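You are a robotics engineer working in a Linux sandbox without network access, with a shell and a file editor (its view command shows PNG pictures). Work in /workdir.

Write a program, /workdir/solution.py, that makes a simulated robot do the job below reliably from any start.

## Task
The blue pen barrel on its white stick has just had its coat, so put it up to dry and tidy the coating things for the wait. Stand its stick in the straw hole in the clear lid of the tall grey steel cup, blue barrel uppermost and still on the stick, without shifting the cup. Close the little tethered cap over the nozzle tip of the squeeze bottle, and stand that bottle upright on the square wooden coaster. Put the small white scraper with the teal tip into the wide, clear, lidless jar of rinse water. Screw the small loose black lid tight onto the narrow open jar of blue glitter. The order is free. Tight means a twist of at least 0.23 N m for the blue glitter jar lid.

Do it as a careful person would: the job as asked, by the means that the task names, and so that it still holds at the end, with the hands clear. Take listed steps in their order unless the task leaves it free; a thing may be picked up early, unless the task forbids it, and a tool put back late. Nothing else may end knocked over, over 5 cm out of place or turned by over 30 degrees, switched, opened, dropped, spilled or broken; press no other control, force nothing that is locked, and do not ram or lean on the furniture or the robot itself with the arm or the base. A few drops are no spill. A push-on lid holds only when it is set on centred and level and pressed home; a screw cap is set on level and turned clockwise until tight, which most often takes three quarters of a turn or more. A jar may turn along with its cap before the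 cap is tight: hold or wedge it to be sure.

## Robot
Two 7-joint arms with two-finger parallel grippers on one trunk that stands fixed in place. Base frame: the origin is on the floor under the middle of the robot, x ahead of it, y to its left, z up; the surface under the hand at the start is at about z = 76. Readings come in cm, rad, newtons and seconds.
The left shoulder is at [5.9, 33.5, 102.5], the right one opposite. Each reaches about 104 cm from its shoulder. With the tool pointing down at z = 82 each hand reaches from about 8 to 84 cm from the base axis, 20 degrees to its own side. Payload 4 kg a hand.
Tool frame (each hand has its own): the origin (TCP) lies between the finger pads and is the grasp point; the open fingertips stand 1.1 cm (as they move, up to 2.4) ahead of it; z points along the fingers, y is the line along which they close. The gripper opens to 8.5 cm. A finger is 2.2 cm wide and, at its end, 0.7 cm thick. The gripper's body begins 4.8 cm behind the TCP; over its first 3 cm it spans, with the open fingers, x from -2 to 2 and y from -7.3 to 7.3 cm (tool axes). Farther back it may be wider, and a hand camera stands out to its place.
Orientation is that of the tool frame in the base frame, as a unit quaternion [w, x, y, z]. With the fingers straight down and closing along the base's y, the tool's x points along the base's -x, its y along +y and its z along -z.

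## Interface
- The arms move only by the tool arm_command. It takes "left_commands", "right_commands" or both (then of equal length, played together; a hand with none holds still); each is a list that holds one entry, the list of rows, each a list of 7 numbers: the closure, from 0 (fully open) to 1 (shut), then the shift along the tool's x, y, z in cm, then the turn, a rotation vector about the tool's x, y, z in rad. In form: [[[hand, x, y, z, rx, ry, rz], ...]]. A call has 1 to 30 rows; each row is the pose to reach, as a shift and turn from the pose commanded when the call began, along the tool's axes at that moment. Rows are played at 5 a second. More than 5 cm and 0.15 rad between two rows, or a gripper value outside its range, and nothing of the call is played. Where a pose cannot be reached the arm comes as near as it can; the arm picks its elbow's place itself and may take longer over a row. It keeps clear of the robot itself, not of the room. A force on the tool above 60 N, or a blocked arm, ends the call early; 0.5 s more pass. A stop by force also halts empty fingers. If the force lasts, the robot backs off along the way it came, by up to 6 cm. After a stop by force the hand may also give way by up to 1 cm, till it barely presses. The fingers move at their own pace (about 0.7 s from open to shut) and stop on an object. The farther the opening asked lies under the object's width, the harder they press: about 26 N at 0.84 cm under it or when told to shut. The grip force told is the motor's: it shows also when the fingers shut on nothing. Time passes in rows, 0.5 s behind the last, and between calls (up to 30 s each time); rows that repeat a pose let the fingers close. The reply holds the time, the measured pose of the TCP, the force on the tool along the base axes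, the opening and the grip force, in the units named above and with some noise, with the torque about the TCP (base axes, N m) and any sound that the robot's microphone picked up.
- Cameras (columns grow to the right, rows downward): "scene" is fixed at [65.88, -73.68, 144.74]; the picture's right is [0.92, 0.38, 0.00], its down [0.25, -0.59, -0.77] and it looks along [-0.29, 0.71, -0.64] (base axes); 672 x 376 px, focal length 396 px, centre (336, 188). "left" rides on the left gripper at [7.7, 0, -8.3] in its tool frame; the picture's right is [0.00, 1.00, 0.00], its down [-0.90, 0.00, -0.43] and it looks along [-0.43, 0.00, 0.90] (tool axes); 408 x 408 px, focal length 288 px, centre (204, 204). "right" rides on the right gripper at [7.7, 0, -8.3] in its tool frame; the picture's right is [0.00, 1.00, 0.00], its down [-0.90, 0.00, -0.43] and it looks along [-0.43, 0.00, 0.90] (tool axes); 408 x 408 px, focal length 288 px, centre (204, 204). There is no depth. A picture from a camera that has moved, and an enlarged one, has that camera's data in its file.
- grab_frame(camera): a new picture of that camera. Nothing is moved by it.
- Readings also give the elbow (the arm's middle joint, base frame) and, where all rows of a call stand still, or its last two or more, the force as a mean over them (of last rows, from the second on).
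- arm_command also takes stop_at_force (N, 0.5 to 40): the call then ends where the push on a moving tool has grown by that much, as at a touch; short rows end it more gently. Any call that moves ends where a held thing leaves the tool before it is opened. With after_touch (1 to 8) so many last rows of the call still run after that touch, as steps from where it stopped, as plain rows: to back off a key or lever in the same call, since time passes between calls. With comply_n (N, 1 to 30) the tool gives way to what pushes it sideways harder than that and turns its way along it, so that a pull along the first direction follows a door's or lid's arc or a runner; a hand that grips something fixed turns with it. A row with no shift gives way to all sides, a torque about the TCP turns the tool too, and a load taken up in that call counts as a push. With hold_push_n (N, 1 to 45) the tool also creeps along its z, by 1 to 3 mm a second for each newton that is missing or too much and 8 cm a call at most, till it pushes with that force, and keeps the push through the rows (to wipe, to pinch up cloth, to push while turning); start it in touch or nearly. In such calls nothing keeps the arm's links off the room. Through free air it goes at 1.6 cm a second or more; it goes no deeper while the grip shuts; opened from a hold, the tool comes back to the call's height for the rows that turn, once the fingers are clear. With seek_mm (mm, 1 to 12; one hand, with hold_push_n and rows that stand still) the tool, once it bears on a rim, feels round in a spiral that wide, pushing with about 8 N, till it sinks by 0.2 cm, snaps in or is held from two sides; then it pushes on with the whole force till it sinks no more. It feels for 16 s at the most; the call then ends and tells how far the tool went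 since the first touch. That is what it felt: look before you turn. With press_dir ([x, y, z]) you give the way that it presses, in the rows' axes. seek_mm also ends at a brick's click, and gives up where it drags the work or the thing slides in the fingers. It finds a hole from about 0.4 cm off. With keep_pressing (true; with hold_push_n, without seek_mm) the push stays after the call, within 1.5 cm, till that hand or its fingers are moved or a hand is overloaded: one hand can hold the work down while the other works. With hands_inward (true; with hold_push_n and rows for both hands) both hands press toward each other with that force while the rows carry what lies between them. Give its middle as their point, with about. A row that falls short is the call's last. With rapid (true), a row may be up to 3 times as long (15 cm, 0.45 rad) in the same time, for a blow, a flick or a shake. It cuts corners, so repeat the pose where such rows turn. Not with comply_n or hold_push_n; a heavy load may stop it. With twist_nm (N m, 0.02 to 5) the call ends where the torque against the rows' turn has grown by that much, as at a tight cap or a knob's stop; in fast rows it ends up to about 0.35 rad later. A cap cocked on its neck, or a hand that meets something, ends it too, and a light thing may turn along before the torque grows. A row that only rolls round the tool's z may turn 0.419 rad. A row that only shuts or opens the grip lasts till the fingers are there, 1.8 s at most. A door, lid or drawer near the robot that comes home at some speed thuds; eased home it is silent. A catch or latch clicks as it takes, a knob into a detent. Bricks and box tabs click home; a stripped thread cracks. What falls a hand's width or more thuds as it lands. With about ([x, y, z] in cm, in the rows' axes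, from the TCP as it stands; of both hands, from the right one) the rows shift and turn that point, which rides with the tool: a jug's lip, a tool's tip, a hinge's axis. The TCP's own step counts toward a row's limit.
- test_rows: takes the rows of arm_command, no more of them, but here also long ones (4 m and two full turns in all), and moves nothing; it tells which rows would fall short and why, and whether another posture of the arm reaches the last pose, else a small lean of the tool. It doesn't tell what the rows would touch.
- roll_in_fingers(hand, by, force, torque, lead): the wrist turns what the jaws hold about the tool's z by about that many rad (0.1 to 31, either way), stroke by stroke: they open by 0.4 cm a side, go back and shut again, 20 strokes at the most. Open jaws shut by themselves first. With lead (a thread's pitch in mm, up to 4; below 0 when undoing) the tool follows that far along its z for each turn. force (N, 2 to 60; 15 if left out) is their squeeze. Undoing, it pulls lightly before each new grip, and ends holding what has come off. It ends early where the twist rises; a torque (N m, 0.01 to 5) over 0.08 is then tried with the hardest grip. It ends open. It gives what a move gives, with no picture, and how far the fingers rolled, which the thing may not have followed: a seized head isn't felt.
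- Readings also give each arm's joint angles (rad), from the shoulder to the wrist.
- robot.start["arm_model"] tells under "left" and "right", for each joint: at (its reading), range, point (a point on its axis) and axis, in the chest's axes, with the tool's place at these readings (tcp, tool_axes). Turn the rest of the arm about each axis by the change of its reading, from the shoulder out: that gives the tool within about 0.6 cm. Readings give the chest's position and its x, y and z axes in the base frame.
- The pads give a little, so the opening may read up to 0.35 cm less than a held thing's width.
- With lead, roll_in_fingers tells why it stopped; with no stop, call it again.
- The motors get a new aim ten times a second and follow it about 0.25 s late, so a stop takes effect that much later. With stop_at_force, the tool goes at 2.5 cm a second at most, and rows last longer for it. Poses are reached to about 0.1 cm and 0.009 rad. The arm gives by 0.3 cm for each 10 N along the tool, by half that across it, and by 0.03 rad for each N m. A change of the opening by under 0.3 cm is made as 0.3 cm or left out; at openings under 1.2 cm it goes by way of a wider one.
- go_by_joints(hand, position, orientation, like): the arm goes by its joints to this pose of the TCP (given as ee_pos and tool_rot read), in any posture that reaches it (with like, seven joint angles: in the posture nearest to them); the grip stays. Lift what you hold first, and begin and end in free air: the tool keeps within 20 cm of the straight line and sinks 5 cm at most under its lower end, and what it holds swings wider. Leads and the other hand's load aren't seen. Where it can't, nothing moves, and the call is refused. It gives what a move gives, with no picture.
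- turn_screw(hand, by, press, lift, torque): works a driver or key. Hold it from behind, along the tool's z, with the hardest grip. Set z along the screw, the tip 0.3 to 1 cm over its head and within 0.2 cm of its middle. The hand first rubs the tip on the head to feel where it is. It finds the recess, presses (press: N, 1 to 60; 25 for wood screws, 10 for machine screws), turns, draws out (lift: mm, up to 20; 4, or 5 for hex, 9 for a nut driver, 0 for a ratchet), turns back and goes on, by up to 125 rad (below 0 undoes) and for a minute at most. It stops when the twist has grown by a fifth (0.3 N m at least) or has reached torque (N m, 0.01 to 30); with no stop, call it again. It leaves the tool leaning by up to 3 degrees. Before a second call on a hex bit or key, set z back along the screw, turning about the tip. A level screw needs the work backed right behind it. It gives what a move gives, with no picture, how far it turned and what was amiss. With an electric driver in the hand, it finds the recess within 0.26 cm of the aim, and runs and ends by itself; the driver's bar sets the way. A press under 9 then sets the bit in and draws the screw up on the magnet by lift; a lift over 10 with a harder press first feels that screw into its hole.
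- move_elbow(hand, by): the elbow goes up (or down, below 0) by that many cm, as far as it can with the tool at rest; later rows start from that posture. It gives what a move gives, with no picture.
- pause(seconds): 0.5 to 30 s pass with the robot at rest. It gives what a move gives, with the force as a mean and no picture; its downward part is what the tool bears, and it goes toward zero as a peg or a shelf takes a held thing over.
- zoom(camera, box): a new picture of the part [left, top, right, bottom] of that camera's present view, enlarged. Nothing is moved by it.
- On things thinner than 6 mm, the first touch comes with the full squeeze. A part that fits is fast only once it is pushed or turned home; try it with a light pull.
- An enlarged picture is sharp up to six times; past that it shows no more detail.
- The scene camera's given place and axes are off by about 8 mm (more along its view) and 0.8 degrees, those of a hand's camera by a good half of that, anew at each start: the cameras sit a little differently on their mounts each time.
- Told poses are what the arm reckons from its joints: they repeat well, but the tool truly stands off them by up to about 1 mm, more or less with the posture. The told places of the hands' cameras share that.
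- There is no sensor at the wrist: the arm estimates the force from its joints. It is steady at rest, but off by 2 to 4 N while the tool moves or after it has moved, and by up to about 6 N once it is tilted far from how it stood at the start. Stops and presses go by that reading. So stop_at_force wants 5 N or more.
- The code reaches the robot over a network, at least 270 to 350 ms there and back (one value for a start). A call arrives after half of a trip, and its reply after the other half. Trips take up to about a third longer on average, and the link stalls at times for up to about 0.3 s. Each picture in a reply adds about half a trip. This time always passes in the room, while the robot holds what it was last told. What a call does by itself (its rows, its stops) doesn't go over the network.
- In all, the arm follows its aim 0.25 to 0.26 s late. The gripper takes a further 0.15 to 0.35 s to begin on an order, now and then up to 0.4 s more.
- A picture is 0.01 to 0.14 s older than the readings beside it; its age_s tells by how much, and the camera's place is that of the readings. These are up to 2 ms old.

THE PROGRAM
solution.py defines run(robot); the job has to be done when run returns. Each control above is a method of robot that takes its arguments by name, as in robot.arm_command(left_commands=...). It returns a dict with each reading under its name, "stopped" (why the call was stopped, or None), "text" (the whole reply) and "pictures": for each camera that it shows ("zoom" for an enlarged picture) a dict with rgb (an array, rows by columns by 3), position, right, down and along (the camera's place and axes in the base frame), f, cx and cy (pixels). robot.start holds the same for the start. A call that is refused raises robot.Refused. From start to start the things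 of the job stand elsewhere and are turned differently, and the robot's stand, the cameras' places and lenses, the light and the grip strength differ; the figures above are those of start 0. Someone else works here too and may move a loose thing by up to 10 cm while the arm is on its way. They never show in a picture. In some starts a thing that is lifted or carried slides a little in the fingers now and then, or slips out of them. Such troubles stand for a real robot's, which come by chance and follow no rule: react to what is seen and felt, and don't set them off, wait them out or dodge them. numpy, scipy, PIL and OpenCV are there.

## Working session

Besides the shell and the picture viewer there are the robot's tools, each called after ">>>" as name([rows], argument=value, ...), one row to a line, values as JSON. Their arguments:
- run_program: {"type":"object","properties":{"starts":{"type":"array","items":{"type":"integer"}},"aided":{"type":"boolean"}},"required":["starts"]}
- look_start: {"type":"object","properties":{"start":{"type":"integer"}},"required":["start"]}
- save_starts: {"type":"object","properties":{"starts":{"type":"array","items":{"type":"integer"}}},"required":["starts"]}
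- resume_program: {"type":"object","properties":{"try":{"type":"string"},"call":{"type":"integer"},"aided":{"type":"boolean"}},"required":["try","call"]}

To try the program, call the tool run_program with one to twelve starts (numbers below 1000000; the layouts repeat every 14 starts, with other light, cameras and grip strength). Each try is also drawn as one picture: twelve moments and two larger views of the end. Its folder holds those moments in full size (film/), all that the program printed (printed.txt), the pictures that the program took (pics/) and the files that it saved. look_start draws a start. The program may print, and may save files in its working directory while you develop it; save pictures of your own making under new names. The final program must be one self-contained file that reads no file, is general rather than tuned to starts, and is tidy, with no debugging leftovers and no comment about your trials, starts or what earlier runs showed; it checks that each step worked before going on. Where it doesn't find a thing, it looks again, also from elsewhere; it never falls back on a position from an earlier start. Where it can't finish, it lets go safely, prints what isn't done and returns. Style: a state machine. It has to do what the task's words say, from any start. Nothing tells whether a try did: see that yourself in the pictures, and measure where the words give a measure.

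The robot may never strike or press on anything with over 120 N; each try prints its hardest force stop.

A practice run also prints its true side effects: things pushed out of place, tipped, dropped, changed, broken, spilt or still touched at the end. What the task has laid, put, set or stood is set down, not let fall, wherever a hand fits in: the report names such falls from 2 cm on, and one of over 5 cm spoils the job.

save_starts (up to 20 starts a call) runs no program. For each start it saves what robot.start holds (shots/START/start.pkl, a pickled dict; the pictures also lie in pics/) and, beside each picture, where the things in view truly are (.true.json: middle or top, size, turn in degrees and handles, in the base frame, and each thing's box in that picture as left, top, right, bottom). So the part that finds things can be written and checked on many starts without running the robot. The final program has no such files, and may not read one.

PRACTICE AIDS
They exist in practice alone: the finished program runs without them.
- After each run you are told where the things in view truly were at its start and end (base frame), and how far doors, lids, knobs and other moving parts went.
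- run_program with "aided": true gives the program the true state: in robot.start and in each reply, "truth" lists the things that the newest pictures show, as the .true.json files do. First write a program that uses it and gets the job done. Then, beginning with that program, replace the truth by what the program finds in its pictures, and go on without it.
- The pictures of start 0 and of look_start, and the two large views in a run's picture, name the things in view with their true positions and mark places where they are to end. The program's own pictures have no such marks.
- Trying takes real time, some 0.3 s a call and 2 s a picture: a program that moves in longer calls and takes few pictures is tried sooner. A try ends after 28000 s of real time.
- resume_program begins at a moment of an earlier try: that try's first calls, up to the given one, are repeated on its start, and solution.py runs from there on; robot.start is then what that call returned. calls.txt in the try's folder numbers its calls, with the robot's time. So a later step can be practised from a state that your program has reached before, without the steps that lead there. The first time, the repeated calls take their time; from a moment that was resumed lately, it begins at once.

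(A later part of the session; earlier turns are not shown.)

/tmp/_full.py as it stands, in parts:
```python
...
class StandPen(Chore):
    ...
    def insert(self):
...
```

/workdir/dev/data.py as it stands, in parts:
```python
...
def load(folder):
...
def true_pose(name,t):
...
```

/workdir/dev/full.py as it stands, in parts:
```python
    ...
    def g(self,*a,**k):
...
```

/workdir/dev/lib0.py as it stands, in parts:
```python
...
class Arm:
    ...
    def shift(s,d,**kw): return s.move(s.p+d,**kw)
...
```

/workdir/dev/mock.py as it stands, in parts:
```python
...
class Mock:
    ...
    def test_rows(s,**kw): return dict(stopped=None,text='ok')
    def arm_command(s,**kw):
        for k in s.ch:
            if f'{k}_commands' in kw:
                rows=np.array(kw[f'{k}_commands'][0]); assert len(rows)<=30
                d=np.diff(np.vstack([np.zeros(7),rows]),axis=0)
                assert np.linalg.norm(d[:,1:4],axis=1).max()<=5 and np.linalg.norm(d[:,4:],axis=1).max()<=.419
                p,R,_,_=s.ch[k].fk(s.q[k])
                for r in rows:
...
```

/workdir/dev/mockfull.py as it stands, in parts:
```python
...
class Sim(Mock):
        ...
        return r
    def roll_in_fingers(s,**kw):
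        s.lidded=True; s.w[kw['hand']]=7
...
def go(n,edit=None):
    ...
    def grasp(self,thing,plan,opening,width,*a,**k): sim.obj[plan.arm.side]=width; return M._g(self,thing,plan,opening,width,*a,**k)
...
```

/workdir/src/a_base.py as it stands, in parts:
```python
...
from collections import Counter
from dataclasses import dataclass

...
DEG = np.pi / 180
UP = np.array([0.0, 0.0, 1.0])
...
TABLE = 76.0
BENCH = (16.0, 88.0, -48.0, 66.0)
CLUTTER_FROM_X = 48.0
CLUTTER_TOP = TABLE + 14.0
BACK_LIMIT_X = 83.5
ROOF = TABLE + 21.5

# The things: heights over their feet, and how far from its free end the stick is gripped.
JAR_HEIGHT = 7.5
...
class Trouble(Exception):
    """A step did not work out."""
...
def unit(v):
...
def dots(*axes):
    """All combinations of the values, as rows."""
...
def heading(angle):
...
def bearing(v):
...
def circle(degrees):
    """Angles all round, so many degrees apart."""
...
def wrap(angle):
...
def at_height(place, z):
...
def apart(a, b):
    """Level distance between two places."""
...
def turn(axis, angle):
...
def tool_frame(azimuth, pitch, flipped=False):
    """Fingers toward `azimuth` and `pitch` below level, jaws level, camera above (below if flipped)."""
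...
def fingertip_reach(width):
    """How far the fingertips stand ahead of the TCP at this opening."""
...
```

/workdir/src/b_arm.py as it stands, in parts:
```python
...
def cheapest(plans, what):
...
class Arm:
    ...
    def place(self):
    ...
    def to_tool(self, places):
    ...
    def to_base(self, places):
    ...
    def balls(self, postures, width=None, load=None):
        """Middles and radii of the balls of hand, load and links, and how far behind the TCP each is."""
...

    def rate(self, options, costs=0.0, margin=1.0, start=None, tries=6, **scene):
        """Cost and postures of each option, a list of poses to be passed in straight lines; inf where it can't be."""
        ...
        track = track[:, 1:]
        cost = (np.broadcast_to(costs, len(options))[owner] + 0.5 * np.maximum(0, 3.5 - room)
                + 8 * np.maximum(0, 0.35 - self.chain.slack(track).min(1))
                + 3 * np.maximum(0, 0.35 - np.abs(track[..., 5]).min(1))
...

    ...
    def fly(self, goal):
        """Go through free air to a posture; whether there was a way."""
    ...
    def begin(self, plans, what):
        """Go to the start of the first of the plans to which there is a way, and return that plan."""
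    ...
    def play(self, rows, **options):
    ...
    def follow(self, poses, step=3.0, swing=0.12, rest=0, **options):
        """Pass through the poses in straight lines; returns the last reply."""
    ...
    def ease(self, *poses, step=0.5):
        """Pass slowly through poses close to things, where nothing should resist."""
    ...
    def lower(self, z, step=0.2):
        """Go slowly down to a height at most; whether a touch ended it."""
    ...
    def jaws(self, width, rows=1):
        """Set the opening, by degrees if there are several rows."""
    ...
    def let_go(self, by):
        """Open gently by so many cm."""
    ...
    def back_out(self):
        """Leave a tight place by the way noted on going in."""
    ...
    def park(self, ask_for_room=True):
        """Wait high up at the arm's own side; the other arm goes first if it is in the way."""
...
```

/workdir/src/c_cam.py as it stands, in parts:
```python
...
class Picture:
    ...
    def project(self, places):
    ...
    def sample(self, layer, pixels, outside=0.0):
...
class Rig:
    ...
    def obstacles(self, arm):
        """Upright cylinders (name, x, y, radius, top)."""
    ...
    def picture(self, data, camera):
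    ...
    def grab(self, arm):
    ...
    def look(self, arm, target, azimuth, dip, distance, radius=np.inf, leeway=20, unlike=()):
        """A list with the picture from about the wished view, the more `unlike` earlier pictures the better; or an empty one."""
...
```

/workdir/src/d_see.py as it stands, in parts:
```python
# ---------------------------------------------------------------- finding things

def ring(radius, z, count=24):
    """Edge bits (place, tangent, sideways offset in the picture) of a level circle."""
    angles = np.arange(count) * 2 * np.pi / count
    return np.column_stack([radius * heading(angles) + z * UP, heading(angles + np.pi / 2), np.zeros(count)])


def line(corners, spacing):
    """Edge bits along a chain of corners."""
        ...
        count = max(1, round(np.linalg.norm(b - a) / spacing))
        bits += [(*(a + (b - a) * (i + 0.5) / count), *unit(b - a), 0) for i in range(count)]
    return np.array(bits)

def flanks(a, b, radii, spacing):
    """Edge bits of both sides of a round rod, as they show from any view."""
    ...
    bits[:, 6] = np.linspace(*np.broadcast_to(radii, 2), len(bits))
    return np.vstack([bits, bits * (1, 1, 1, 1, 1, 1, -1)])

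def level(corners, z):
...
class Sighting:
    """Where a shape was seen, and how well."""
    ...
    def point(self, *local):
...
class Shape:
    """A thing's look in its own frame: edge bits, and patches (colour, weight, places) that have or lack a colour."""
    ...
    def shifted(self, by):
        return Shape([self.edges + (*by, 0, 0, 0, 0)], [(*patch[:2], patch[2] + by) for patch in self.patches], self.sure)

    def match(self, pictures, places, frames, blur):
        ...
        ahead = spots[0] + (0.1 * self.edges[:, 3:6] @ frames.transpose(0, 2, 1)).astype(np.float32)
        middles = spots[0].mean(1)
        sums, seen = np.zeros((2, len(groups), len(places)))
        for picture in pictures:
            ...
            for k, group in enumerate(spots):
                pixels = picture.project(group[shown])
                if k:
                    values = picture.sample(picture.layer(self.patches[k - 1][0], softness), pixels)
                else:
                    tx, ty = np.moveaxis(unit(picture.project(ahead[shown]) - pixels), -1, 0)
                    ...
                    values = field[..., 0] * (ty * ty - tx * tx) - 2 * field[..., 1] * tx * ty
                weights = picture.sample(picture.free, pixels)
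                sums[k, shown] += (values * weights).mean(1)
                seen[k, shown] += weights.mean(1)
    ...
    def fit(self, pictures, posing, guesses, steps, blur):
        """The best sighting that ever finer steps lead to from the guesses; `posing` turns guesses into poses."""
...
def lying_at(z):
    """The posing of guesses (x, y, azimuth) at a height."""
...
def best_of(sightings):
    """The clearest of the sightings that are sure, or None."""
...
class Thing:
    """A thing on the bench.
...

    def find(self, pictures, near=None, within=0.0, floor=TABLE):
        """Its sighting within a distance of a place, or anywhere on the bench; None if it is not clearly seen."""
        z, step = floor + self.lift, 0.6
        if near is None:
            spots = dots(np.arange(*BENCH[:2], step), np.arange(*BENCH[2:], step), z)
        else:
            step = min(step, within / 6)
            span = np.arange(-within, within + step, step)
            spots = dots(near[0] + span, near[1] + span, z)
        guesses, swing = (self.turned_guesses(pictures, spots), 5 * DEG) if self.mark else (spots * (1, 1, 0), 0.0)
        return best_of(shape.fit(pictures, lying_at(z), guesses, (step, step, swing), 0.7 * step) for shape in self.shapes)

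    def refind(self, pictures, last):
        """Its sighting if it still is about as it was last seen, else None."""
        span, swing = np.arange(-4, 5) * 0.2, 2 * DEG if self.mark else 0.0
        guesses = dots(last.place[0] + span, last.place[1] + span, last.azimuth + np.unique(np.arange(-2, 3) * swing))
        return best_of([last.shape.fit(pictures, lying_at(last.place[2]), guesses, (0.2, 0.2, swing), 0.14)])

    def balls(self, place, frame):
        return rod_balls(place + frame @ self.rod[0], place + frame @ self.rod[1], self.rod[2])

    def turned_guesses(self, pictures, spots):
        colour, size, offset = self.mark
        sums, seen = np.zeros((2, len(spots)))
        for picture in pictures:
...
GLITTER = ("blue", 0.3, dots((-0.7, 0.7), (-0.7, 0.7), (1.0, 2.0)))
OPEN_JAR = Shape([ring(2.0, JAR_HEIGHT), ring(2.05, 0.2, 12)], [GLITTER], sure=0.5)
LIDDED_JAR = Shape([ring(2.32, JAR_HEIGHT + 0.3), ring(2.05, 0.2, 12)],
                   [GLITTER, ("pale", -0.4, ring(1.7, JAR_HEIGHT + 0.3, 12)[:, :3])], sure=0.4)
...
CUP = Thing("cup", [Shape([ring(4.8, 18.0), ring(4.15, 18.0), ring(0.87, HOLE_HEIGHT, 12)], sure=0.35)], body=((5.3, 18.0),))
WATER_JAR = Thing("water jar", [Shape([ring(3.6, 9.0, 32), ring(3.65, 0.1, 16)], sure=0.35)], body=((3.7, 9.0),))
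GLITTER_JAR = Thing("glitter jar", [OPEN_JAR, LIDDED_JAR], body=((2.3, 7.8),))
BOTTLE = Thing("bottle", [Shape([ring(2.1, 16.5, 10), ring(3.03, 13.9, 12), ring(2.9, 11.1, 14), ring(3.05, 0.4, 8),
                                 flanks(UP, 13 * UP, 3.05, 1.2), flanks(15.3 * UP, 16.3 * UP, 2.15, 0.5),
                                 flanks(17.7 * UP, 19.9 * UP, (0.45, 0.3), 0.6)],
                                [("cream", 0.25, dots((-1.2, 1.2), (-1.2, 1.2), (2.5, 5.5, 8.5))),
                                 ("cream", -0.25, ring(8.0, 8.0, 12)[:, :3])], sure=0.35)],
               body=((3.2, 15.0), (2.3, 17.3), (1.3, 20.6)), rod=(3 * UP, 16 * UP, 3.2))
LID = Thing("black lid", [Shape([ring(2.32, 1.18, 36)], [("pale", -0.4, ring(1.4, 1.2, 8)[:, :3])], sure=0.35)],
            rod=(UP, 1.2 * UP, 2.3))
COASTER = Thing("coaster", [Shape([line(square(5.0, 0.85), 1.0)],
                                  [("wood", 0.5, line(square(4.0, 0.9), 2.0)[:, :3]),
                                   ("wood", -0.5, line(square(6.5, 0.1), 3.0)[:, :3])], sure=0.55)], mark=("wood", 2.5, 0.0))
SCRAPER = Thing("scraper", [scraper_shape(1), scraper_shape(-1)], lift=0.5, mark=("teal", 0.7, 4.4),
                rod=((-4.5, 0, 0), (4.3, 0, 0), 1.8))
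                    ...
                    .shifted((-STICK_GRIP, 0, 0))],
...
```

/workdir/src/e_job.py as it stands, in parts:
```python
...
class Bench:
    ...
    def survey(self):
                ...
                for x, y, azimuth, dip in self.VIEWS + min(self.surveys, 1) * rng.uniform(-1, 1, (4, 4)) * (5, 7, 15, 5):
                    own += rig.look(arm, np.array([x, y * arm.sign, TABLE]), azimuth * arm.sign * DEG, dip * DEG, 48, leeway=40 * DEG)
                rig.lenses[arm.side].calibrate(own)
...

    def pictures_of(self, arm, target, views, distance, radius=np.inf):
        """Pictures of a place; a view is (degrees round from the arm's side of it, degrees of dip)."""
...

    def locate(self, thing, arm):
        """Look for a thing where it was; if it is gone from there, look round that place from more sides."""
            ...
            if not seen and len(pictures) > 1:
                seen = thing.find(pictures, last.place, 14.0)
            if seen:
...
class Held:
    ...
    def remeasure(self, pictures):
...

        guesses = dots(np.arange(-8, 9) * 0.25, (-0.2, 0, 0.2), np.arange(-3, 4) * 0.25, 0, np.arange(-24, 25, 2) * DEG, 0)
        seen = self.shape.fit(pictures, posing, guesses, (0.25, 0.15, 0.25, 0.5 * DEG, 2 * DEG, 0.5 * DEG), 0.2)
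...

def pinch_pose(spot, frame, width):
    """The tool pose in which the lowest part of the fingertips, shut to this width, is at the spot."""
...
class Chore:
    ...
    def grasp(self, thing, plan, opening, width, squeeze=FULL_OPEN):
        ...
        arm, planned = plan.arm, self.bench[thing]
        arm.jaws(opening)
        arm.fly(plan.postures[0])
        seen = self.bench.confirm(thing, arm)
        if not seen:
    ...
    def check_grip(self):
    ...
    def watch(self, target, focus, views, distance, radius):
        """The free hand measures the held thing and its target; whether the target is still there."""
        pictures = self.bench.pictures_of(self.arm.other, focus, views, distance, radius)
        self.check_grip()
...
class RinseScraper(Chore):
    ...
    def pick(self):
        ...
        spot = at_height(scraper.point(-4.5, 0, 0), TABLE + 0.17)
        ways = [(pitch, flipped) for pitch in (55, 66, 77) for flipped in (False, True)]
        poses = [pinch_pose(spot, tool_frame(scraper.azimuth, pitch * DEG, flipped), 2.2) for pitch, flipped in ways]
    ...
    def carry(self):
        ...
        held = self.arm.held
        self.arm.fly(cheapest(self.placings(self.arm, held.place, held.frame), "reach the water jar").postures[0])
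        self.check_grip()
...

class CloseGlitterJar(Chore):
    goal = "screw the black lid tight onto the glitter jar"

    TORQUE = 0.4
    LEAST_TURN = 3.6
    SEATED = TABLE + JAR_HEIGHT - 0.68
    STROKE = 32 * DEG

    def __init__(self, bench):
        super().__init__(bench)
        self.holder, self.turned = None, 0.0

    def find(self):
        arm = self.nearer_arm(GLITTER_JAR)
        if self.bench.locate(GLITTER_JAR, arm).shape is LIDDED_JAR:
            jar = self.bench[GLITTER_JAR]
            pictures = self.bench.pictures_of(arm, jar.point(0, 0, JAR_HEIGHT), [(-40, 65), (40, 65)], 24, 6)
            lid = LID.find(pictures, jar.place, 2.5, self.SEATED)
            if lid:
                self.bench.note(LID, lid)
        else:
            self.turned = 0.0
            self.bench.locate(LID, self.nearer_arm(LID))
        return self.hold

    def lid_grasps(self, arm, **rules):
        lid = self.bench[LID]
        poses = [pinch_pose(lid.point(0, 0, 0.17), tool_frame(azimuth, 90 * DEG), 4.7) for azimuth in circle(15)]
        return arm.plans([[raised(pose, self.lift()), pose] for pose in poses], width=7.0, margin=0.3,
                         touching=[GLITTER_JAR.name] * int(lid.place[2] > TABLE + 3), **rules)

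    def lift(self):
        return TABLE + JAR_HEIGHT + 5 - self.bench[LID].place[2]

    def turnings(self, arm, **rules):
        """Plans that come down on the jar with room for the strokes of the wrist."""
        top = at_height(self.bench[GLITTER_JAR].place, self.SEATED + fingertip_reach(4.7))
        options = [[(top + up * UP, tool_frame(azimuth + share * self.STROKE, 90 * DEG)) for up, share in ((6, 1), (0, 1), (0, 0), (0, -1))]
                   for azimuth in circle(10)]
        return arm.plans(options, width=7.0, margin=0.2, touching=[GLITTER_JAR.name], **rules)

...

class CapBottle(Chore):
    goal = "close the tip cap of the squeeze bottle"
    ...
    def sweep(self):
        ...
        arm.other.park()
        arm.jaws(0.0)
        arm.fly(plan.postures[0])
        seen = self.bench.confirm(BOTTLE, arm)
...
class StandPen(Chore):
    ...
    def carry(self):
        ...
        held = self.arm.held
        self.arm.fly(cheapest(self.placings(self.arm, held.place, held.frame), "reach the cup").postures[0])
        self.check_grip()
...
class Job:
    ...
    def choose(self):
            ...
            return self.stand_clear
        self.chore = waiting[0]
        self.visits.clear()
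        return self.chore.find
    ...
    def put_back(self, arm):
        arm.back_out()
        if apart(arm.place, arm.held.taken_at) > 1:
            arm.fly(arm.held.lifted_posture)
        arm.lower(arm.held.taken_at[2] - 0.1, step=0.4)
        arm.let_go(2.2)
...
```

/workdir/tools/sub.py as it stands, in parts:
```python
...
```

View /workdir/view/a.png

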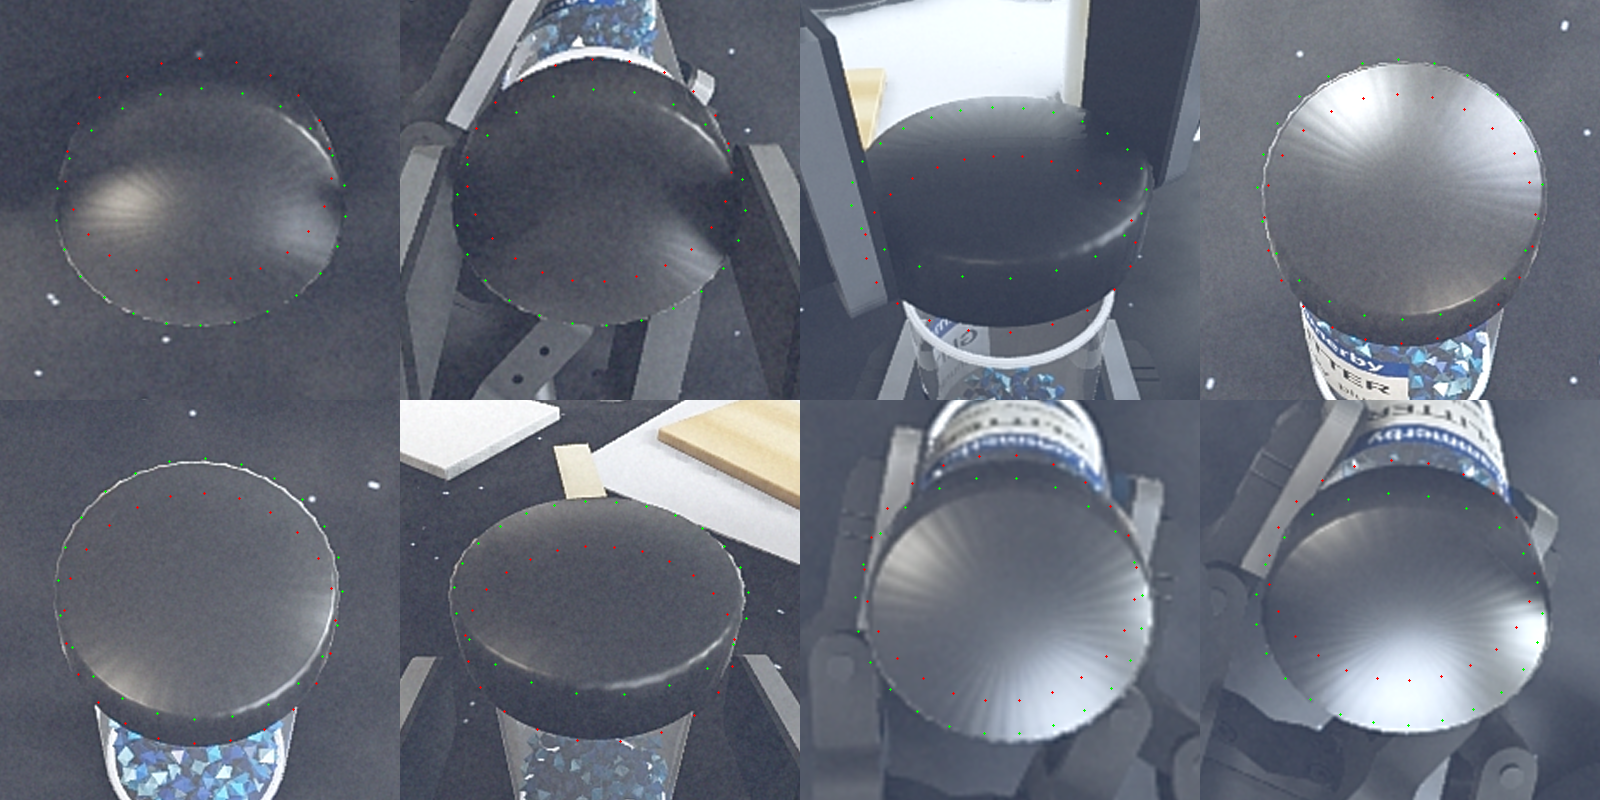

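```bash
cd /workdir && python3 - <<'EOF'
import sys; sys.path.insert(0,'tools')
from sub import *
f='src/d_see.py'
between(f,'def ring(','def line(','''def ring(radius, z, count=24, half=0):
    """Edge bits (place, tangent, sideways offset in the picture, half that shows) of a level circle."""
    angles = np.arange(count) * 2 * np.pi / count
    return np.column_stack([radius * heading(angles) + z * UP, heading(angles + np.pi / 2), np.tile((0, half), (count, 1))])


''')
sub(f,"# ---------------------------------------------------------------- finding things\n","# ---------------------------------------------------------------- finding things\n\nNEAR, FAR = 1, -1\n\n")
sub(f,"*unit(b - a), 0) for","*unit(b - a), 0, 0) for")
sub(f,"bits * (1, 1, 1, 1, 1, 1, -1)]","bits * (1, 1, 1, 1, 1, 1, -1, 1)]")
sub(f,"(*by, 0, 0, 0, 0)]","(*by, 0, 0, 0, 0, 0)]")
sub(f,'''        middles = spots[0].mean(1)
''','''        facing = (np.cross(self.edges[:, 3:6], UP) * self.edges[:, 7:] @ frames.transpose(0, 2, 1)).astype(np.float32)
        middles = spots[0].mean(1)
''')
sub(f,'''                pixels = picture.project(group[shown])
                if k:
''','''                pixels = picture.project(group[shown])
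                weights = picture.sample(picture.free, pixels)
                if k:
''')
sub(f,'''                weights = picture.sample(picture.free, pixels)
                sums[k''','''                    weights *= ((picture.place - group[shown]) * facing[shown]).sum(2) >= 0
                sums[k''')
sub(f,'''LIDDED_JAR = Shape([ring(2.32, JAR_HEIGHT + 0.3), ring(2.05, 0.2, 12)],''','''LIDDED_JAR = Shape([ring(2.32, JAR_HEIGHT + 0.3, half=FAR), ring(2.35, JAR_HEIGHT - 0.8, half=NEAR), ring(2.05, 0.2, 16, NEAR),
                    flanks(UP, 6 * UP, 2.03, 1.2)],''')
sub(f,"[ring(2.32, 1.18, 36)]","[ring(2.32, 1.12, 36, FAR), ring(2.25, 1.15, 16, NEAR), ring(2.35, 0.05, 36, NEAR)]")
EOF
cat dev/t_find.py; cat > dev/t_find2.py <<'EOF'
import sys; sys.path.insert(0,'/workdir/dev')
from data import *
T={t.name:t for t in (CUP,WATER_JAR,GLITTER_JAR,COASTER,BOTTLE,LID,SCRAPER,PEN)}
def scan(thing,shape,P,avoid=None):
    z=TABLE+thing.lift; g=dots(np.arange(*BENCH[:2],.6),np.arange(*BENCH[2:],.6),0)
    if avoid is not None: g=g[np.hypot(*(g[:,:2]-avoid[:2]).T)>5]
    return shape.fit(P,lying_at(z),g,(.6,.6,0),.42)
if __name__=='__main__':
  for n in (0,1,3,4,6,8,9,11):
    P,d=load(f'006_start{n}'); P=[p for p in P if p.camera!='scene'][:10]
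    c,_=true_pose('black lid',d['truth']); s=scan(LID,LID.shapes[0],P); f=scan(LID,LID.shapes[0],P,c)
    j,_=true_pose('glitter jar',d['truth']); a=scan(GLITTER_JAR,LIDDED_JAR,P); b=scan(GLITTER_JAR,LIDDED_JAR,P,j)
    print(n,f'lid {s.score:.2f}',(s.place-c)[:2],f'false {f.score:.2f}',f.place[:2],f'| lidded on open {a.score:.2f} false {b.score:.2f}',b.place[:2])
  P,d=load('009_start2')
  for idx in (range(25,33),range(47,55),[33],[37],[38],[39],[44],[62]):
    Q=[P[i] for i in idx]; j,_=true_pose('glitter jar',Q[-1].truth)
    s=LIDDED_JAR.fit(Q,lying_at(76),dots(j[0]+np.arange(-4,5)*.2,j[1]+np.arange(-4,5)*.2,0),(.2,.2,0),.14); print(idx,f'{s.score:.2f}',(s.place-j)[:2])
  for i in (18,21,22,23,24,35,36,44,45,61):
    c=np.array(P[i].truth['blue glitter jar lid']['centre'])
    s=LID.shapes[0].fit([P[i]],lying_at(c[2]-.6),dots(c[0]+np.arange(-4,5)*.2,c[1]+np.arange(-4,5)*.2,0),(.2,.2,0),.14); print(i,f'{s.score:.2f}',(s.place-c)[:2])
EOF
python3 dev/t_find2.py
```

```text
import sys,time; sys.path.insert(0,'/workdir/dev')
from data import *
import data
things=[t for t in (CUP,WATER_JAR,GLITTER_JAR,BOTTLE,LID,COASTER,SCRAPER,PEN) if len(sys.argv)<2 or t.name in sys.argv[1:]]
R={t.name:[] for t in things}
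_fit=Shape.fit; EX=[None]
def fit(self,pics,posing,g,steps,blur):
    if EX[0] is not None:
        g=g[np.linalg.norm(g[:,:2]-EX[0][:2],axis=1)>EX[1]]
        if not len(g): return Sighting(np.zeros(3),np.eye(3),0)
    return _fit(self,pics,posing,g,steps,blur)
Shape.fit=fit
for t in things:
    for sh in t.shapes: sh.sure=-9
for s in range(12):
    P,d=load(f'006_start{s}'); S=[p for p in P if p.camera!='scene' and p.tag!='cap']
    for t in things:
        c,a=true_pose(t.name,d['truth']); t0=time.time(); EX[:]=[None]; f=t.find(S); dt=time.time()-t0
        EX[:]=[c,12 if t.mark else 4]; g=t.find(S)
        da=0 if a is None else (wrap((f.azimuth-a)*4)/4 if t.name=='coaster' else wrap(f.azimuth-a))/DEG
        R[t.name].append((apart(f.place,c),da,f.score,g.score,dt))
for k,v in R.items():
    v=np.array(v); print(k,'t=%.1f'%v[:,4].mean()); print('  err',v[:,0]); 
    if v[:,1].any(): print('  deg',v[:,1])
    print('  sc ',v[:,2]); print('  2nd',v[:,3])
0 lid 0.50 [ 0.09 -0.04] false 0.30 [37.91 14.55] | lidded on open 0.42 false 0.18 [ 72.8  -38.77]
1 lid 0.46 [ 0.12 -0.16] false 0.22 [32.46 27.67] | lidded on open 0.34 false 0.29 [55.51 53.7 ]
3 lid 0.47 [ 0.15 -0.08] false 0.28 [34.36 -9.75] | lidded on open 0.36 false 0.31 [55.43 54.38]
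4 lid 0.51 [ 0.1  -0.18] false 0.26 [30.63  1.13] | lidded on open 0.34 false 0.29 [54.94 54.97]
6 lid 0.47 [0.14 0.07] false 0.34 [38.05 12.05] | lidded on open 0.42 false 0.27 [60.72 53.1 ]
8 lid 0.58 [0.07 0.05] false 0.22 [35.4   0.71] | lidded on open 0.38 false 0.22 [55.18 54.82]
9 lid 0.47 [ 0.04 -0.06] false 0.34 [32.79 -3.83] | lidded on open 0.41 false 0.22 [54.46 55.07]
11 lid 0.49 [0.1 0.2] false 0.26 [35.52 55.35] | lidded on open 0.38 false 0.22 [53.43 61.93]
range(25, 33) 0.57 [-0.06  0.04]
range(47, 55) 0.56 [-0.07 -0.04]
[33] 0.34 [-0.92  0.55]
[37] 0.43 [-0.04 -0.11]
[38] 0.31 [-0.02 -0.07]
[39] 0.33 [0.1  0.05]
[44] 0.41 [0.04 0.15]
[62] 0.50 [0.01 0.03]
18 0.62 [ 0.06 -0.02]
21 0.47 [-0.02  0.01]
22 0.22 [ 0.01 -0.05]
23 0.25 [0.05 0.02]
24 0.29 [-0.41  0.46]
35 0.46 [-0.05  0.03]
36 0.56 [-0.07  0.01]
44 0.47 [-0.    0.09]
45 0.34 [ 0.01 -0.15]
61 0.35 [ 0.06 -0.1 ]
```

```bash
cd /workdir && python3 - <<'EOF'
import sys; sys.path.insert(0,'tools')
from sub import *
f='src/d_see.py'
sub(f,"weights *= ((picture.place - group[shown]) * facing[shown]).sum(2) >= 0","weights *= 1 + np.sign(((picture.place - group[shown]) * facing[shown]).sum(2))")
sub(f,'''                    flanks(UP, 6 * UP, 2.03, 1.2)],
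                   [GLITTER, ("pale", -0.4, ring(1.7, JAR_HEIGHT + 0.3, 12)[:, :3])], sure=0.4)''','''                    flanks(UP, 6 * UP, 2.03, 1.2)], [GLITTER], sure=0.45)''')
sub(f,'''[("pale", -0.4, ring(1.4, 1.2, 8)[:, :3])]''','''[("pale", -0.15, ring(1.4, 1.2, 8)[:, :3])]''')
EOF
python3 dev/t_find2.py
```

```text
0 lid 0.53 [ 0.09 -0.05] false 0.39 [37.85 14.55] | lidded on open 0.59 false 0.28 [29.86 29.33]
1 lid 0.50 [ 0.13 -0.16] false 0.37 [41.87 31.39] | lidded on open 0.59 false 0.31 [ 53.9 -38.6]
3 lid 0.50 [ 0.15 -0.08] false 0.37 [34.32 -9.77] | lidded on open 0.58 false 0.38 [55.54 54.41]
4 lid 0.54 [ 0.1  -0.18] false 0.34 [30.52  1.  ] | lidded on open 0.50 false 0.33 [54.93 54.94]
6 lid 0.50 [0.14 0.07] false 0.39 [38.02 12.04] | lidded on open 0.58 false 0.34 [ 59.42 -48.67]
8 lid 0.62 [0.07 0.05] false 0.30 [35.58  0.4 ] | lidded on open 0.52 false 0.33 [33.45 44.9 ]
9 lid 0.50 [ 0.03 -0.06] false 0.41 [32.8  -3.83] | lidded on open 0.60 false 0.34 [34.87 42.92]
11 lid 0.53 [0.1  0.19] false 0.36 [35.51 55.37] | lidded on open 0.55 false 0.30 [35.5  53.37]
range(25, 33) 0.63 [-0.05  0.04]
range(47, 55) 0.65 [-0.04 -0.06]
[33] 0.44 [0.16 0.05]
[37] 0.53 [-0.04 -0.12]
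[38] 0.42 [ 0.21 -0.15]
[39] 0.45 [ 0.09 -0.02]
[44] 0.48 [0.05 0.14]
[62] 0.65 [0.01 0.02]
18 0.71 [ 0.07 -0.02]
21 0.57 [-0.02  0.  ]
22 0.29 [ 0.01 -0.05]
23 0.34 [0.04 0.24]
24 0.39 [ 0.02 -0.13]
35 0.60 [-0.05  0.03]
36 0.64 [-0.07  0.01]
44 0.53 [-0.    0.09]
45 0.50 [ 0.02 -0.16]
61 0.51 [ 0.06 -0.09]
```

```bash
cd /workdir && python3 - <<'EOF'
import sys; sys.path.insert(0,'tools')
from sub import *
sub('src/d_see.py','''LID = Thing("black lid", [Shape([ring(2.32, 1.12, 36, FAR), ring(2.25, 1.15, 16, NEAR), ring(2.35, 0.05, 36, NEAR)], [("pale", -0.15, ring(1.4, 1.2, 8)[:, :3])], sure=0.35)],
            rod=''','''LID = Thing("black lid", [Shape([ring(2.32, 1.12, 36, FAR), ring(2.25, 1.15, 16, NEAR), ring(2.35, 0.05, 36, NEAR)],
                                [("pale", -0.2, ring(1.4, 1.2, 8)[:, :3]), ("blue", -0.4, ring(1.0, 1.2, 6)[:, :3])], sure=0.35)],
            body=((2.4, 1.2),), rod=''')
EOF
cat > dev/t_refind.py <<'EOF'
import sys; sys.path.insert(0,'/workdir/dev')
from data import *
P,d=load('009_start2'); rng=np.random.default_rng(0)
for t,k,idx in ((SCRAPER,0,(11,12,13)),(WATER_JAR,0,(14,)),(GLITTER_JAR,0,(17,19,20)),(GLITTER_JAR,1,(33,37,38)),(LID,0,(18,21,22)),(BOTTLE,0,(63,67,72,73,74)),(COASTER,0,(71,75,77)),(PEN,0,(78,79,80))):
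    sh=t.shapes[k]; sure=sh.sure; sh.sure=-9
    for i in idx:
        c,a=true_pose(t.name,P[i].truth); c[2]=76+t.lift
        s=t.refind([P[i]],Sighting(sh,c,turn(UP,a or 0),1)); F=[]
        for _ in range(25):
            o=rng.uniform(2,8)*heading(rng.uniform(0,7)); f=t.refind([P[i]],Sighting(sh,c+o,turn(UP,a or 0),1))
            if apart(f.place,c)>1: F.append(f.score)
        print(t.name,k,i,f'sure {sure} true {s.score:.2f} false',np.sort(F)[[len(F)//2,-2,-1]])
    sh.sure=sure
EOF
python3 dev/t_refind.py
```

```text
scraper 0 11 sure 0.7 true 1.28 false [0.11 0.49 0.64]
scraper 0 12 sure 0.7 true 1.35 false [0.17 0.47 0.57]
scraper 0 13 sure 0.7 true 1.27 false [0.13 0.44 0.47]
water jar 0 14 sure 0.35 true 0.59 false [0.08 0.14 0.15]
glitter jar 0 17 sure 0.5 true 0.78 false [0.08 0.35 0.35]
glitter jar 0 19 sure 0.5 true 0.75 false [0.13 0.18 0.18]
glitter jar 0 20 sure 0.5 true 0.73 false [0.17 0.23 0.23]
glitter jar 1 33 sure 0.45 true 0.44 false [0.08 0.25 0.33]
glitter jar 1 37 sure 0.45 true 0.53 false [0.09 0.17 0.18]
glitter jar 1 38 sure 0.45 true 0.42 false [0.15 0.23 0.26]
black lid 0 18 sure 0.35 true 0.71 false [0.08 0.11 0.15]
black lid 0 21 sure 0.35 true 0.56 false [0.08 0.14 0.15]
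black lid 0 22 sure 0.35 true 0.28 false [0.1  0.13 0.13]
bottle 0 63 sure 0.35 true 0.42 false [0.12 0.23 0.23]
bottle 0 67 sure 0.35 true 0.39 false [0.09 0.21 0.22]
bottle 0 72 sure 0.35 true 0.50 false [0.1  0.3  0.31]
bottle 0 73 sure 0.35 true 0.51 false [0.12 0.38 0.4 ]
bottle 0 74 sure 0.35 true 0.36 false [0.14 0.26 0.26]
coaster 0 71 sure 0.55 true 1.15 false [0.25 0.54 0.63]
coaster 0 75 sure 0.55 true 0.81 false [0.17 0.57 0.74]
coaster 0 77 sure 0.55 true 0.72 false [0.35 0.61 0.61]
pen 0 78 sure 0.62 true 1.22 false [0.54 0.82 1.04]
pen 0 79 sure 0.62 true 1.23 false [0.54 1.09 1.09]
pen 0 80 sure 0.62 true 1.20 false [0.26 1.08 1.16]
```

```bash
cd /workdir && python3 - <<'EOF'
import sys; sys.path.insert(0,'tools')
from sub import *
f='src/d_see.py'
between(f,'    def find(self, pictures, near=None','    def balls(self, place, frame):','''    def find(self, pictures, near=None, within=0.0, floor=TABLE):
        """Its sighting within a distance of a place, or anywhere on the bench; None if it is not clearly seen."""
        return best_of(self.search(shape, pictures, near, within, floor + self.lift) for shape in self.shapes)

    def refind(self, pictures, last):
        """Its sighting if it still shows as it was last seen, and no better elsewhere; else None."""
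        span, swing, z = np.arange(-3, 4) * 0.2, 2 * DEG if self.mark else 0.0, last.place[2]
        guesses = dots(last.place[0] + span, last.place[1] + span, last.azimuth + np.unique(np.arange(-2, 3) * swing))
        here = last.shape.fit(pictures, lying_at(z), guesses, (0.2, 0.2, swing), 0.14)
        elsewhere = self.search(last.shape, pictures, last.place, MOVED_AT_MOST, z)
        return here if here.score > max(0.6 * last.shape.sure, elsewhere.sure * (elsewhere.score - 0.04)) else None

    def search(self, shape, pictures, near, within, z):
        step = 0.6
        if near is None:
            spots = dots(np.arange(*BENCH[:2], step), np.arange(*BENCH[2:], step), z)
        else:
            step = min(step, within / 6)
            span = np.arange(-within, within + step, step)
            spots = dots(near[0] + span, near[1] + span, z)
        guesses, swing = (self.turned_guesses(pictures, spots), 5 * DEG) if self.mark else (spots * (1, 1, 0), 0.0)
        return shape.fit(pictures, lying_at(z), guesses, (step, step, swing), 0.7 * step)

''')
sub(f,'''[OPEN_JAR, LIDDED_JAR], body=((2.3, 7.8),))''','''[OPEN_JAR, LIDDED_JAR], body=((2.3, 7.8),))''')
sub('src/a_base.py','ROOF = TABLE + 21.5\n','ROOF = TABLE + 21.5\nMOVED_AT_MOST = 12.0\n')
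f='src/b_arm.py'
sub(f,'margin=1.0, start=None','margin=0.5, start=None')
sub(f,"+ 0.5 * np.maximum(0, 3.5 - room)\n","+ 0.5 * np.maximum(0, 3.5 - room) + 3 * np.maximum(0, 1.2 - room)\n")
f='src/e_job.py'
sub(f,'48, leeway=40 * DEG)','48, leeway=40)')
between(f,'    def pictures_of(','    def locate(','''    def pictures_of(self, arm, target, views, distance, radius=np.inf, leeway=20):
        """Pictures of a place; a view is (degrees round from the arm's side of it, degrees of dip)."""
        straight, pictures = bearing(target - arm.shoulder), []
        for swing, dip in views:
            pictures += self.rig.look(arm, target, straight + arm.sign * swing * DEG, dip * DEG, distance, radius, leeway, pictures)
        return pictures

''')
sub(f,'last.place, 14.0)','last.place, MOVED_AT_MOST)')
between(f,'        guesses = dots(np.arange(-8, 9) * 0.25','def pinch_pose','''        steps = np.array([0.25, 0.15, 0.25, 0.5 * DEG, 2 * DEG, 0.5 * DEG])
        guesses = dots(np.arange(-8, 9) * 0.25, (-0.2, 0, 0.2), np.arange(-4, 5) * 0.25, 0, np.arange(-24, 25, 2) * DEG, 0)
        firm = self.shape.fit(pictures, posing, np.zeros((1, 6)), 0.25 * steps, 0.08)
        slid = self.shape.fit(pictures, posing, guesses, steps, 0.2)
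        if slid.sure and slid.score > 1.3 * firm.score:
            self.place, self.frame = self.arm.to_tool(slid.place), self.arm.frame.T @ slid.frame


''')
sub(f,'''        arm.jaws(opening)
        arm.fly(plan.postures[0])
''','''        arm.jaws(opening)
        arm.begin([plan], f"reach the {thing.name}")
''')
sub(f,"self.arm.other, focus, views, distance, radius)","self.arm.other, focus, views, distance, radius, leeway=70)")
sub(f,'''        self.arm.fly(cheapest(self.placings(self.arm, held.place, held.frame), "reach the water jar").postures[0])''','''        self.arm.begin(self.placings(self.arm, held.place, held.frame), "reach the water jar")''')
sub(f,'''        self.arm.fly(cheapest(self.placings(self.arm, held.place, held.frame), "reach the cup").postures[0])''','''        self.arm.begin(self.placings(self.arm, held.place, held.frame), "reach the cup")''')
sub(f,'''        arm.jaws(0.0)
        arm.fly(plan.postures[0])''','''        arm.jaws(0.0)
        arm.begin([plan], "reach the tip cap")''')
sub(f,'''        if apart(arm.place, arm.held.taken_at) > 1:
            arm.fly(arm.held.lifted_posture)
''','''        if apart(arm.place, arm.held.taken_at) > 1 and not arm.fly(arm.held.lifted_posture):
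            raise Trouble(f"no way to take the {arm.held.thing.name} back")
''')
sub(f,"for pitch in (55, 66, 77) for","for pitch in (55, 66, 77, 88, 99) for")
between(f,'class CloseGlitterJar(Chore):','class CapBottle(Chore):','''class CloseGlitterJar(Chore):
    goal = "screw the black lid tight onto the glitter jar"

    TWIST = 0.35
    LEAST_TURN = 3.6
    SEATED = TABLE + JAR_HEIGHT - 0.68
    HALF_STROKE = 32 * DEG
    LID_WIDTH, OPENING = 4.7, 6.4

    def __init__(self, bench):
        super().__init__(bench)
        self.holder, self.shift, self.rolls = None, np.zeros(3), ()
        self.turned, self.unscrewed = 0.0, False

    def find(self):
        if self.bench.locate(GLITTER_JAR, self.nearer_arm(GLITTER_JAR)).shape is OPEN_JAR:
            self.bench.locate(LID, self.nearer_arm(LID))
        return self.hold

    def lid_grasps(self, arm, holder_posture):
        poses = [pinch_pose(self.bench[LID].point(0, 0, 0.17), tool_frame(azimuth, 90 * DEG), self.LID_WIDTH) for azimuth in circle(15)]
        return arm.plans([[raised(pose, JAR_HEIGHT + 5), pose] for pose in poses], width=self.OPENING, touching=[LID.name],
                         other=arm.other.balls(holder_posture, width=4.0))

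    def turnings(self, arm, holder_posture, start=None):
        """Plans that come down on the jar with room for the strokes of the wrist; the two hands may come close."""
        top = at_height(self.bench[GLITTER_JAR].place, self.SEATED + fingertip_reach(self.LID_WIDTH))
        options = [[(top + up * UP, tool_frame(azimuth + share * self.HALF_STROKE, 90 * DEG))
                    for up, share in ((6, 1), (0, 1), (0, 0), (0, -1))] for azimuth in circle(10)]
        middles, radii, behind = arm.other.balls(holder_posture, width=4.0)
        return arm.plans(options, start=start, width=self.OPENING, margin=1.0, touching=[GLITTER_JAR.name],
                         other=(middles, radii - 0.8, behind))

    def shifts(self, distance):
        """The moves of the jar by this distance that give it the most room."""
        jar = self.bench[GLITTER_JAR]
        shifts = np.unique(distance * heading(circle(30)), axis=0)
        x, y, radius, top = np.array([body[1:] for body in self.rig.obstacles(self.rig.left) if body[0] != GLITTER_JAR.name]).T
        paths = jar.place + np.linspace(0.25 * shifts, shifts, 4)
        gaps = np.hypot(paths[..., :1] - x, paths[..., 1:2] - y) - radius
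        room = (gaps[-1] - 0.3 * np.minimum(top - TABLE, 18)).min(1)
        free = (gaps.min((0, 2)) > 2.3) & (np.abs(paths[-1, :, 0] - OPEN_STRIP_X) <= max(8, abs(jar.place[0] - OPEN_STRIP_X)))
        return [shifts[i] for i in np.argsort(-room) if free[i] or not distance][:3]

    def holding_cost(self, grip, shift):
        """What the other hand's work costs while the jar is held by this grip and shifted so; inf if it can't be done."""
        jar, arm = self.bench[GLITTER_JAR], grip.arm
        self.bench.note(GLITTER_JAR, replace(jar, place=jar.place + shift))
        place, frame = grip.poses[-1]
        steps = [arm.plans([[(place + shift, frame)]], start=grip.postures[-1], tries=1, width=4.0, touching=[GLITTER_JAR.name],
                           other=arm.other.balls(arm.other.parked_posture))]
        for planner in [self.turnings] + [self.lid_grasps] * (jar.shape is OPEN_JAR):
            steps.append(steps[-1] and planner(arm.other, steps[0][0].postures[0]))
        self.bench.note(GLITTER_JAR, jar)
        return grip.cost + sum(plans[0].cost if plans else np.inf for plans in steps)

    def hold(self):
        """One hand grips the jar low down from the side and, if the other has no room there, draws it into the open."""
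        jar = self.bench[GLITTER_JAR]
        ways = [(azimuth, *way) for azimuth in circle(10)
                for way in ((17, False, 4.0), (21, False, 3.7), (26, False, 3.2), (36, True, 3.5), (42, True, 2.8))]
        poses = [raised((jar.point(0, 0, z), tool_frame(azimuth, pitch * DEG, flipped)), 0, back=1.0) for azimuth, pitch, flipped, z in ways]
        grips = [grip for arm in self.rig.arms for grip in arm.plans(
            [[raised(pose, 10, back=2), pose] for pose in poses], [0.03 * way[1] for way in ways], width=5.6,
            touching=[GLITTER_JAR.name], other=arm.other.balls(arm.other.parked_posture))[:10]]
        for distance in (0, 4, 8):
            cost, grip, self.shift = min(((self.holding_cost(grip, shift), grip, shift) for shift in self.shifts(distance) for grip in grips),
                                         key=lambda choice: choice[0], default=(np.inf, None, None))
            if np.isfinite(cost):
                break
        else:
            raise Trouble("no way to hold the glitter jar")
        grip.arm.other.park()
        seen = self.grasp(GLITTER_JAR, grip, 5.6, 4.0)
        if not seen:
            return self.find
        self.holder, self.arm = grip.arm, grip.arm.other
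        seen.place = self.holder.to_base(self.holder.to_tool((seen.place + jar.place) / 2) * (1, 0, 1))
        self.slide_jar(self.shift)
        return self.pick if seen.shape is OPEN_JAR else self.carry

    def slide_jar(self, shift):
        if shift.any():
            jar, place, frame = self.bench[GLITTER_JAR], self.holder.place, self.holder.frame
            self.holder.way_out = [raised((place + shift, frame), 10, back=2)]
            self.holder.ease((place + 0.3 * UP, frame), (place + shift + 0.3 * UP, frame), (place + shift, frame), step=0.3)
            self.bench.note(GLITTER_JAR, replace(jar, place=jar.place + shift))

    def pick(self):
        arm, holding = self.arm, self.holder.posture
        plans = self.lid_grasps(arm, holding)[:8]
        for plan in plans:
            plan.cost += min((onward.cost for onward in self.turnings(arm, holding, plan.postures[0])), default=99)
        if self.pick_up(LID, cheapest(plans, "take the lid"), self.OPENING, self.LID_WIDTH, JAR_HEIGHT + 5):
            return self.carry
        self.bench.locate(LID, arm)
        return self.pick

    def carry(self):
        arm = self.arm
        poses = arm.begin(self.turnings(arm, self.holder.posture), "turn the lid").poses
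        arm.way_out, self.rolls = poses[:1], (poses[1][1], poses[-1][1])
        return self.seat if arm.held else self.tighten

    def seat(self):
        arm, jar = self.arm, self.bench[GLITTER_JAR]
        self.check_grip()
        arm.ease(arm.held.tool_pose(jar.point(0, 0, JAR_HEIGHT + 1.3), arm.held.righted(2, UP)))
        arm.held.remeasure([self.rig.grab(arm), self.rig.grab(self.holder)])
        pose = arm.held.tool_pose(at_height(jar.place, self.SEATED), arm.held.righted(2, UP))
        arm.ease(raised(pose, 1.4))
        arm.lower(pose[0][2] - 0.6, step=0.1)
        if arm.place[2] > pose[0][2] + 0.3:
            arm.play([[arm.closure, 0, 0, 0, 0, 0, 0]] * 5, hold_push_n=8, seek_mm=7)
        self.check_grip()
        if arm.place[2] > pose[0][2] + 0.4:
            return self.seat
        jar.place = at_height(arm.to_base(arm.held.place), TABLE)
        arm.held, self.turned = None, 0.0
        return self.tighten

    def stroke(self, start, end, **options):
        """Take a new grip on the lid at one roll of the wrist and turn to the other; whether the turn was stopped."""
        arm = self.arm
        arm.jaws(self.OPENING, rows=2)
        arm.ease((at_height(self.bench[GLITTER_JAR].place, self.SEATED + fingertip_reach(self.LID_WIDTH)), start))
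        arm.jaws(0.0, rows=4)
        if abs(arm.width - self.LID_WIDTH) > 0.4:
            raise Trouble("the fingers missed the lid on the jar")
        reply = arm.follow([(arm.place - 0.05 * UP, end)], swing=0.1, **options)
        self.turned += wrap(bearing(start[:, 0]) - bearing(arm.frame[:, 0]))
        return bool(reply["stopped"])

    def tighten(self):
        """Tight is when the twist stops two strokes running."""
        stops = 0
        for _ in range(12):
            stops = stops + 1 if self.stroke(*self.rolls, twist_nm=self.TWIST) else 0
            if stops == 2:
                return self.release if self.turned > self.LEAST_TURN or self.unscrewed else self.unscrew
        raise Trouble("the lid does not get tight")

    def unscrew(self):
        """A lid that binds early is cocked; turned back and let go, it settles level."""
        self.unscrewed = True
        for _ in range(int(self.turned / (2 * self.HALF_STROKE)) + 2):
            self.stroke(*self.rolls[::-1])
        self.turned = 0.0
        return self.tighten

    def release(self):
        self.arm.let_go(self.OPENING - self.arm.width)
        self.arm.back_out()
        self.arm.park()
        self.slide_jar(-self.shift)
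        self.holder.let_go(1.8)
        self.holder.back_out()
        return self.check

    def check(self):
        if not self.is_done(self.holder):
            raise Trouble("the lid does not show on the jar")

    def is_done(self, arm):
        jar = self.bench[GLITTER_JAR]
        seen = GLITTER_JAR.find(self.bench.pictures_of(arm, jar.point(0, 0, 4), [(0, 50)], 30, 10, leeway=50), jar.place, 1.5)
        return bool(seen) and self.bench.note(GLITTER_JAR, seen).shape is LIDDED_JAR


''')
sub('src/a_base.py','from dataclasses import dataclass','from dataclasses import dataclass, replace')
sub('src/a_base.py','CLUTTER_FROM_X = 48.0\n','OPEN_STRIP_X = 37.0\nCLUTTER_FROM_X = 48.0\n')
sub(f,"        self.chore = waiting[0]\n","        self.chore = min(waiting, key=lambda chore: chore.failures // 2)\n")
f='dev/mockfull.py'
between(f,'    def roll_in_fingers','def go(','''    def arm_command(s,**kw):
        r=super().arm_command(**kw)
        if 'twist_nm' in kw:
            s.strokes=getattr(s,'strokes',0)+1; s.lidded=True
            if s.strokes>4: r['stopped']='twist'
        return r
''')
EOF
python3 dev/mockfull.py 0 1 2 3 4 5 6 7 8 9 10 11 12 13 2>&1 | grep -v '^Done' | uniq -c | tr '\n' ' ' | sed -e 's/  */ /g' -e 's/1 ---/\n/g'
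```

```text
 
 start 0 1 clock 459.6 calls 185 pics 45 1 cpu 9 
 start 1 5 Trouble in 'hold' (screw the black lid tight onto the glitter jar): no way to hold the glitter jar 1 NOT DONE: screw the black lid tight onto the glitter jar 1 clock 531.4 calls 238 pics 86 1 cpu 25 
 start 2 1 clock 424.3 calls 181 pics 45 1 cpu 8 
 start 3 1 clock 452.0 calls 183 pics 45 1 cpu 11 
 start 4 1 clock 422.6 calls 176 pics 45 1 cpu 8 
 start 5 1 clock 429.2 calls 183 pics 45 1 cpu 8 
 start 6 5 Trouble in 'pick' (put the scraper into the jar of rinse water): no way to take the scraper to its place 1 NOT DONE: put the scraper into the jar of rinse water 1 clock 598.7 calls 264 pics 85 1 cpu 11 
 start 7 1 clock 436.9 calls 182 pics 45 1 cpu 9 
 start 8 1 clock 435.6 calls 179 pics 45 1 cpu 7 
 start 9 1 clock 449.0 calls 182 pics 45 1 cpu 14 
 start 10 1 clock 415.5 calls 175 pics 45 1 cpu 7 
 start 11 1 clock 429.0 calls 178 pics 45 1 cpu 11 
 start 12 1 clock 446.1 calls 179 pics 45 1 cpu 8 
 start 13 1 clock 472.9 calls 190 pics 45 1 cpu 11 
```

```bash
cd /workdir && python3 dev/t_plan.py 1 CloseGlitterJar.hold | grep -v ^Done | cut -c22-150 | awk '{k=$1" "$2" "$4" "($6>0); c[k]++; if(c[k]<=2) print} END{for(k in c) print k,c[k]}'; cat src/*.py dev/trace.py dev/full.py > solution.py
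```

```text
left 180 x 2 -> 10 [(-90, 42, 3.0), (-80, 17, 3.3), (-90, 36, 3.4), (-80, 21, 3.4), (-80, 26, 3.5), (-80, 36, 4.3)]
right 180 x 2 -> 0 []
left 1 x 1 -> 1 [(-90, 42, 0.8)]
right 36 x 4 -> 0 []
left 1 x 1 -> 1 [(-80, 17, 1.2)]
right 36 x 4 -> 0 []
left 1 x 1 -> 0 []
left 1 x 1 -> 0 []
rew the black lid tight onto the glitter jar): no way to hold the glitter jar
lack lid tight onto the glitter jar
 pics 46

.6], 'water jar': [32.9, 29.1], 'glitter jar': [41.8, 31.4], 'cup': [43.0, -10.0], 'bottle': [58.4, -7.7], 'black lid': [44.0, 20
left 1 1 1 50
right 36 4 0 50
right 180 2 0 1
.6], 'water [32.9, 0 1
lack lid onto 1 1
pics 46  0 1
rew the lid 1 1
left 180 2 1 1
left 1 1 0 20
   0 2
```

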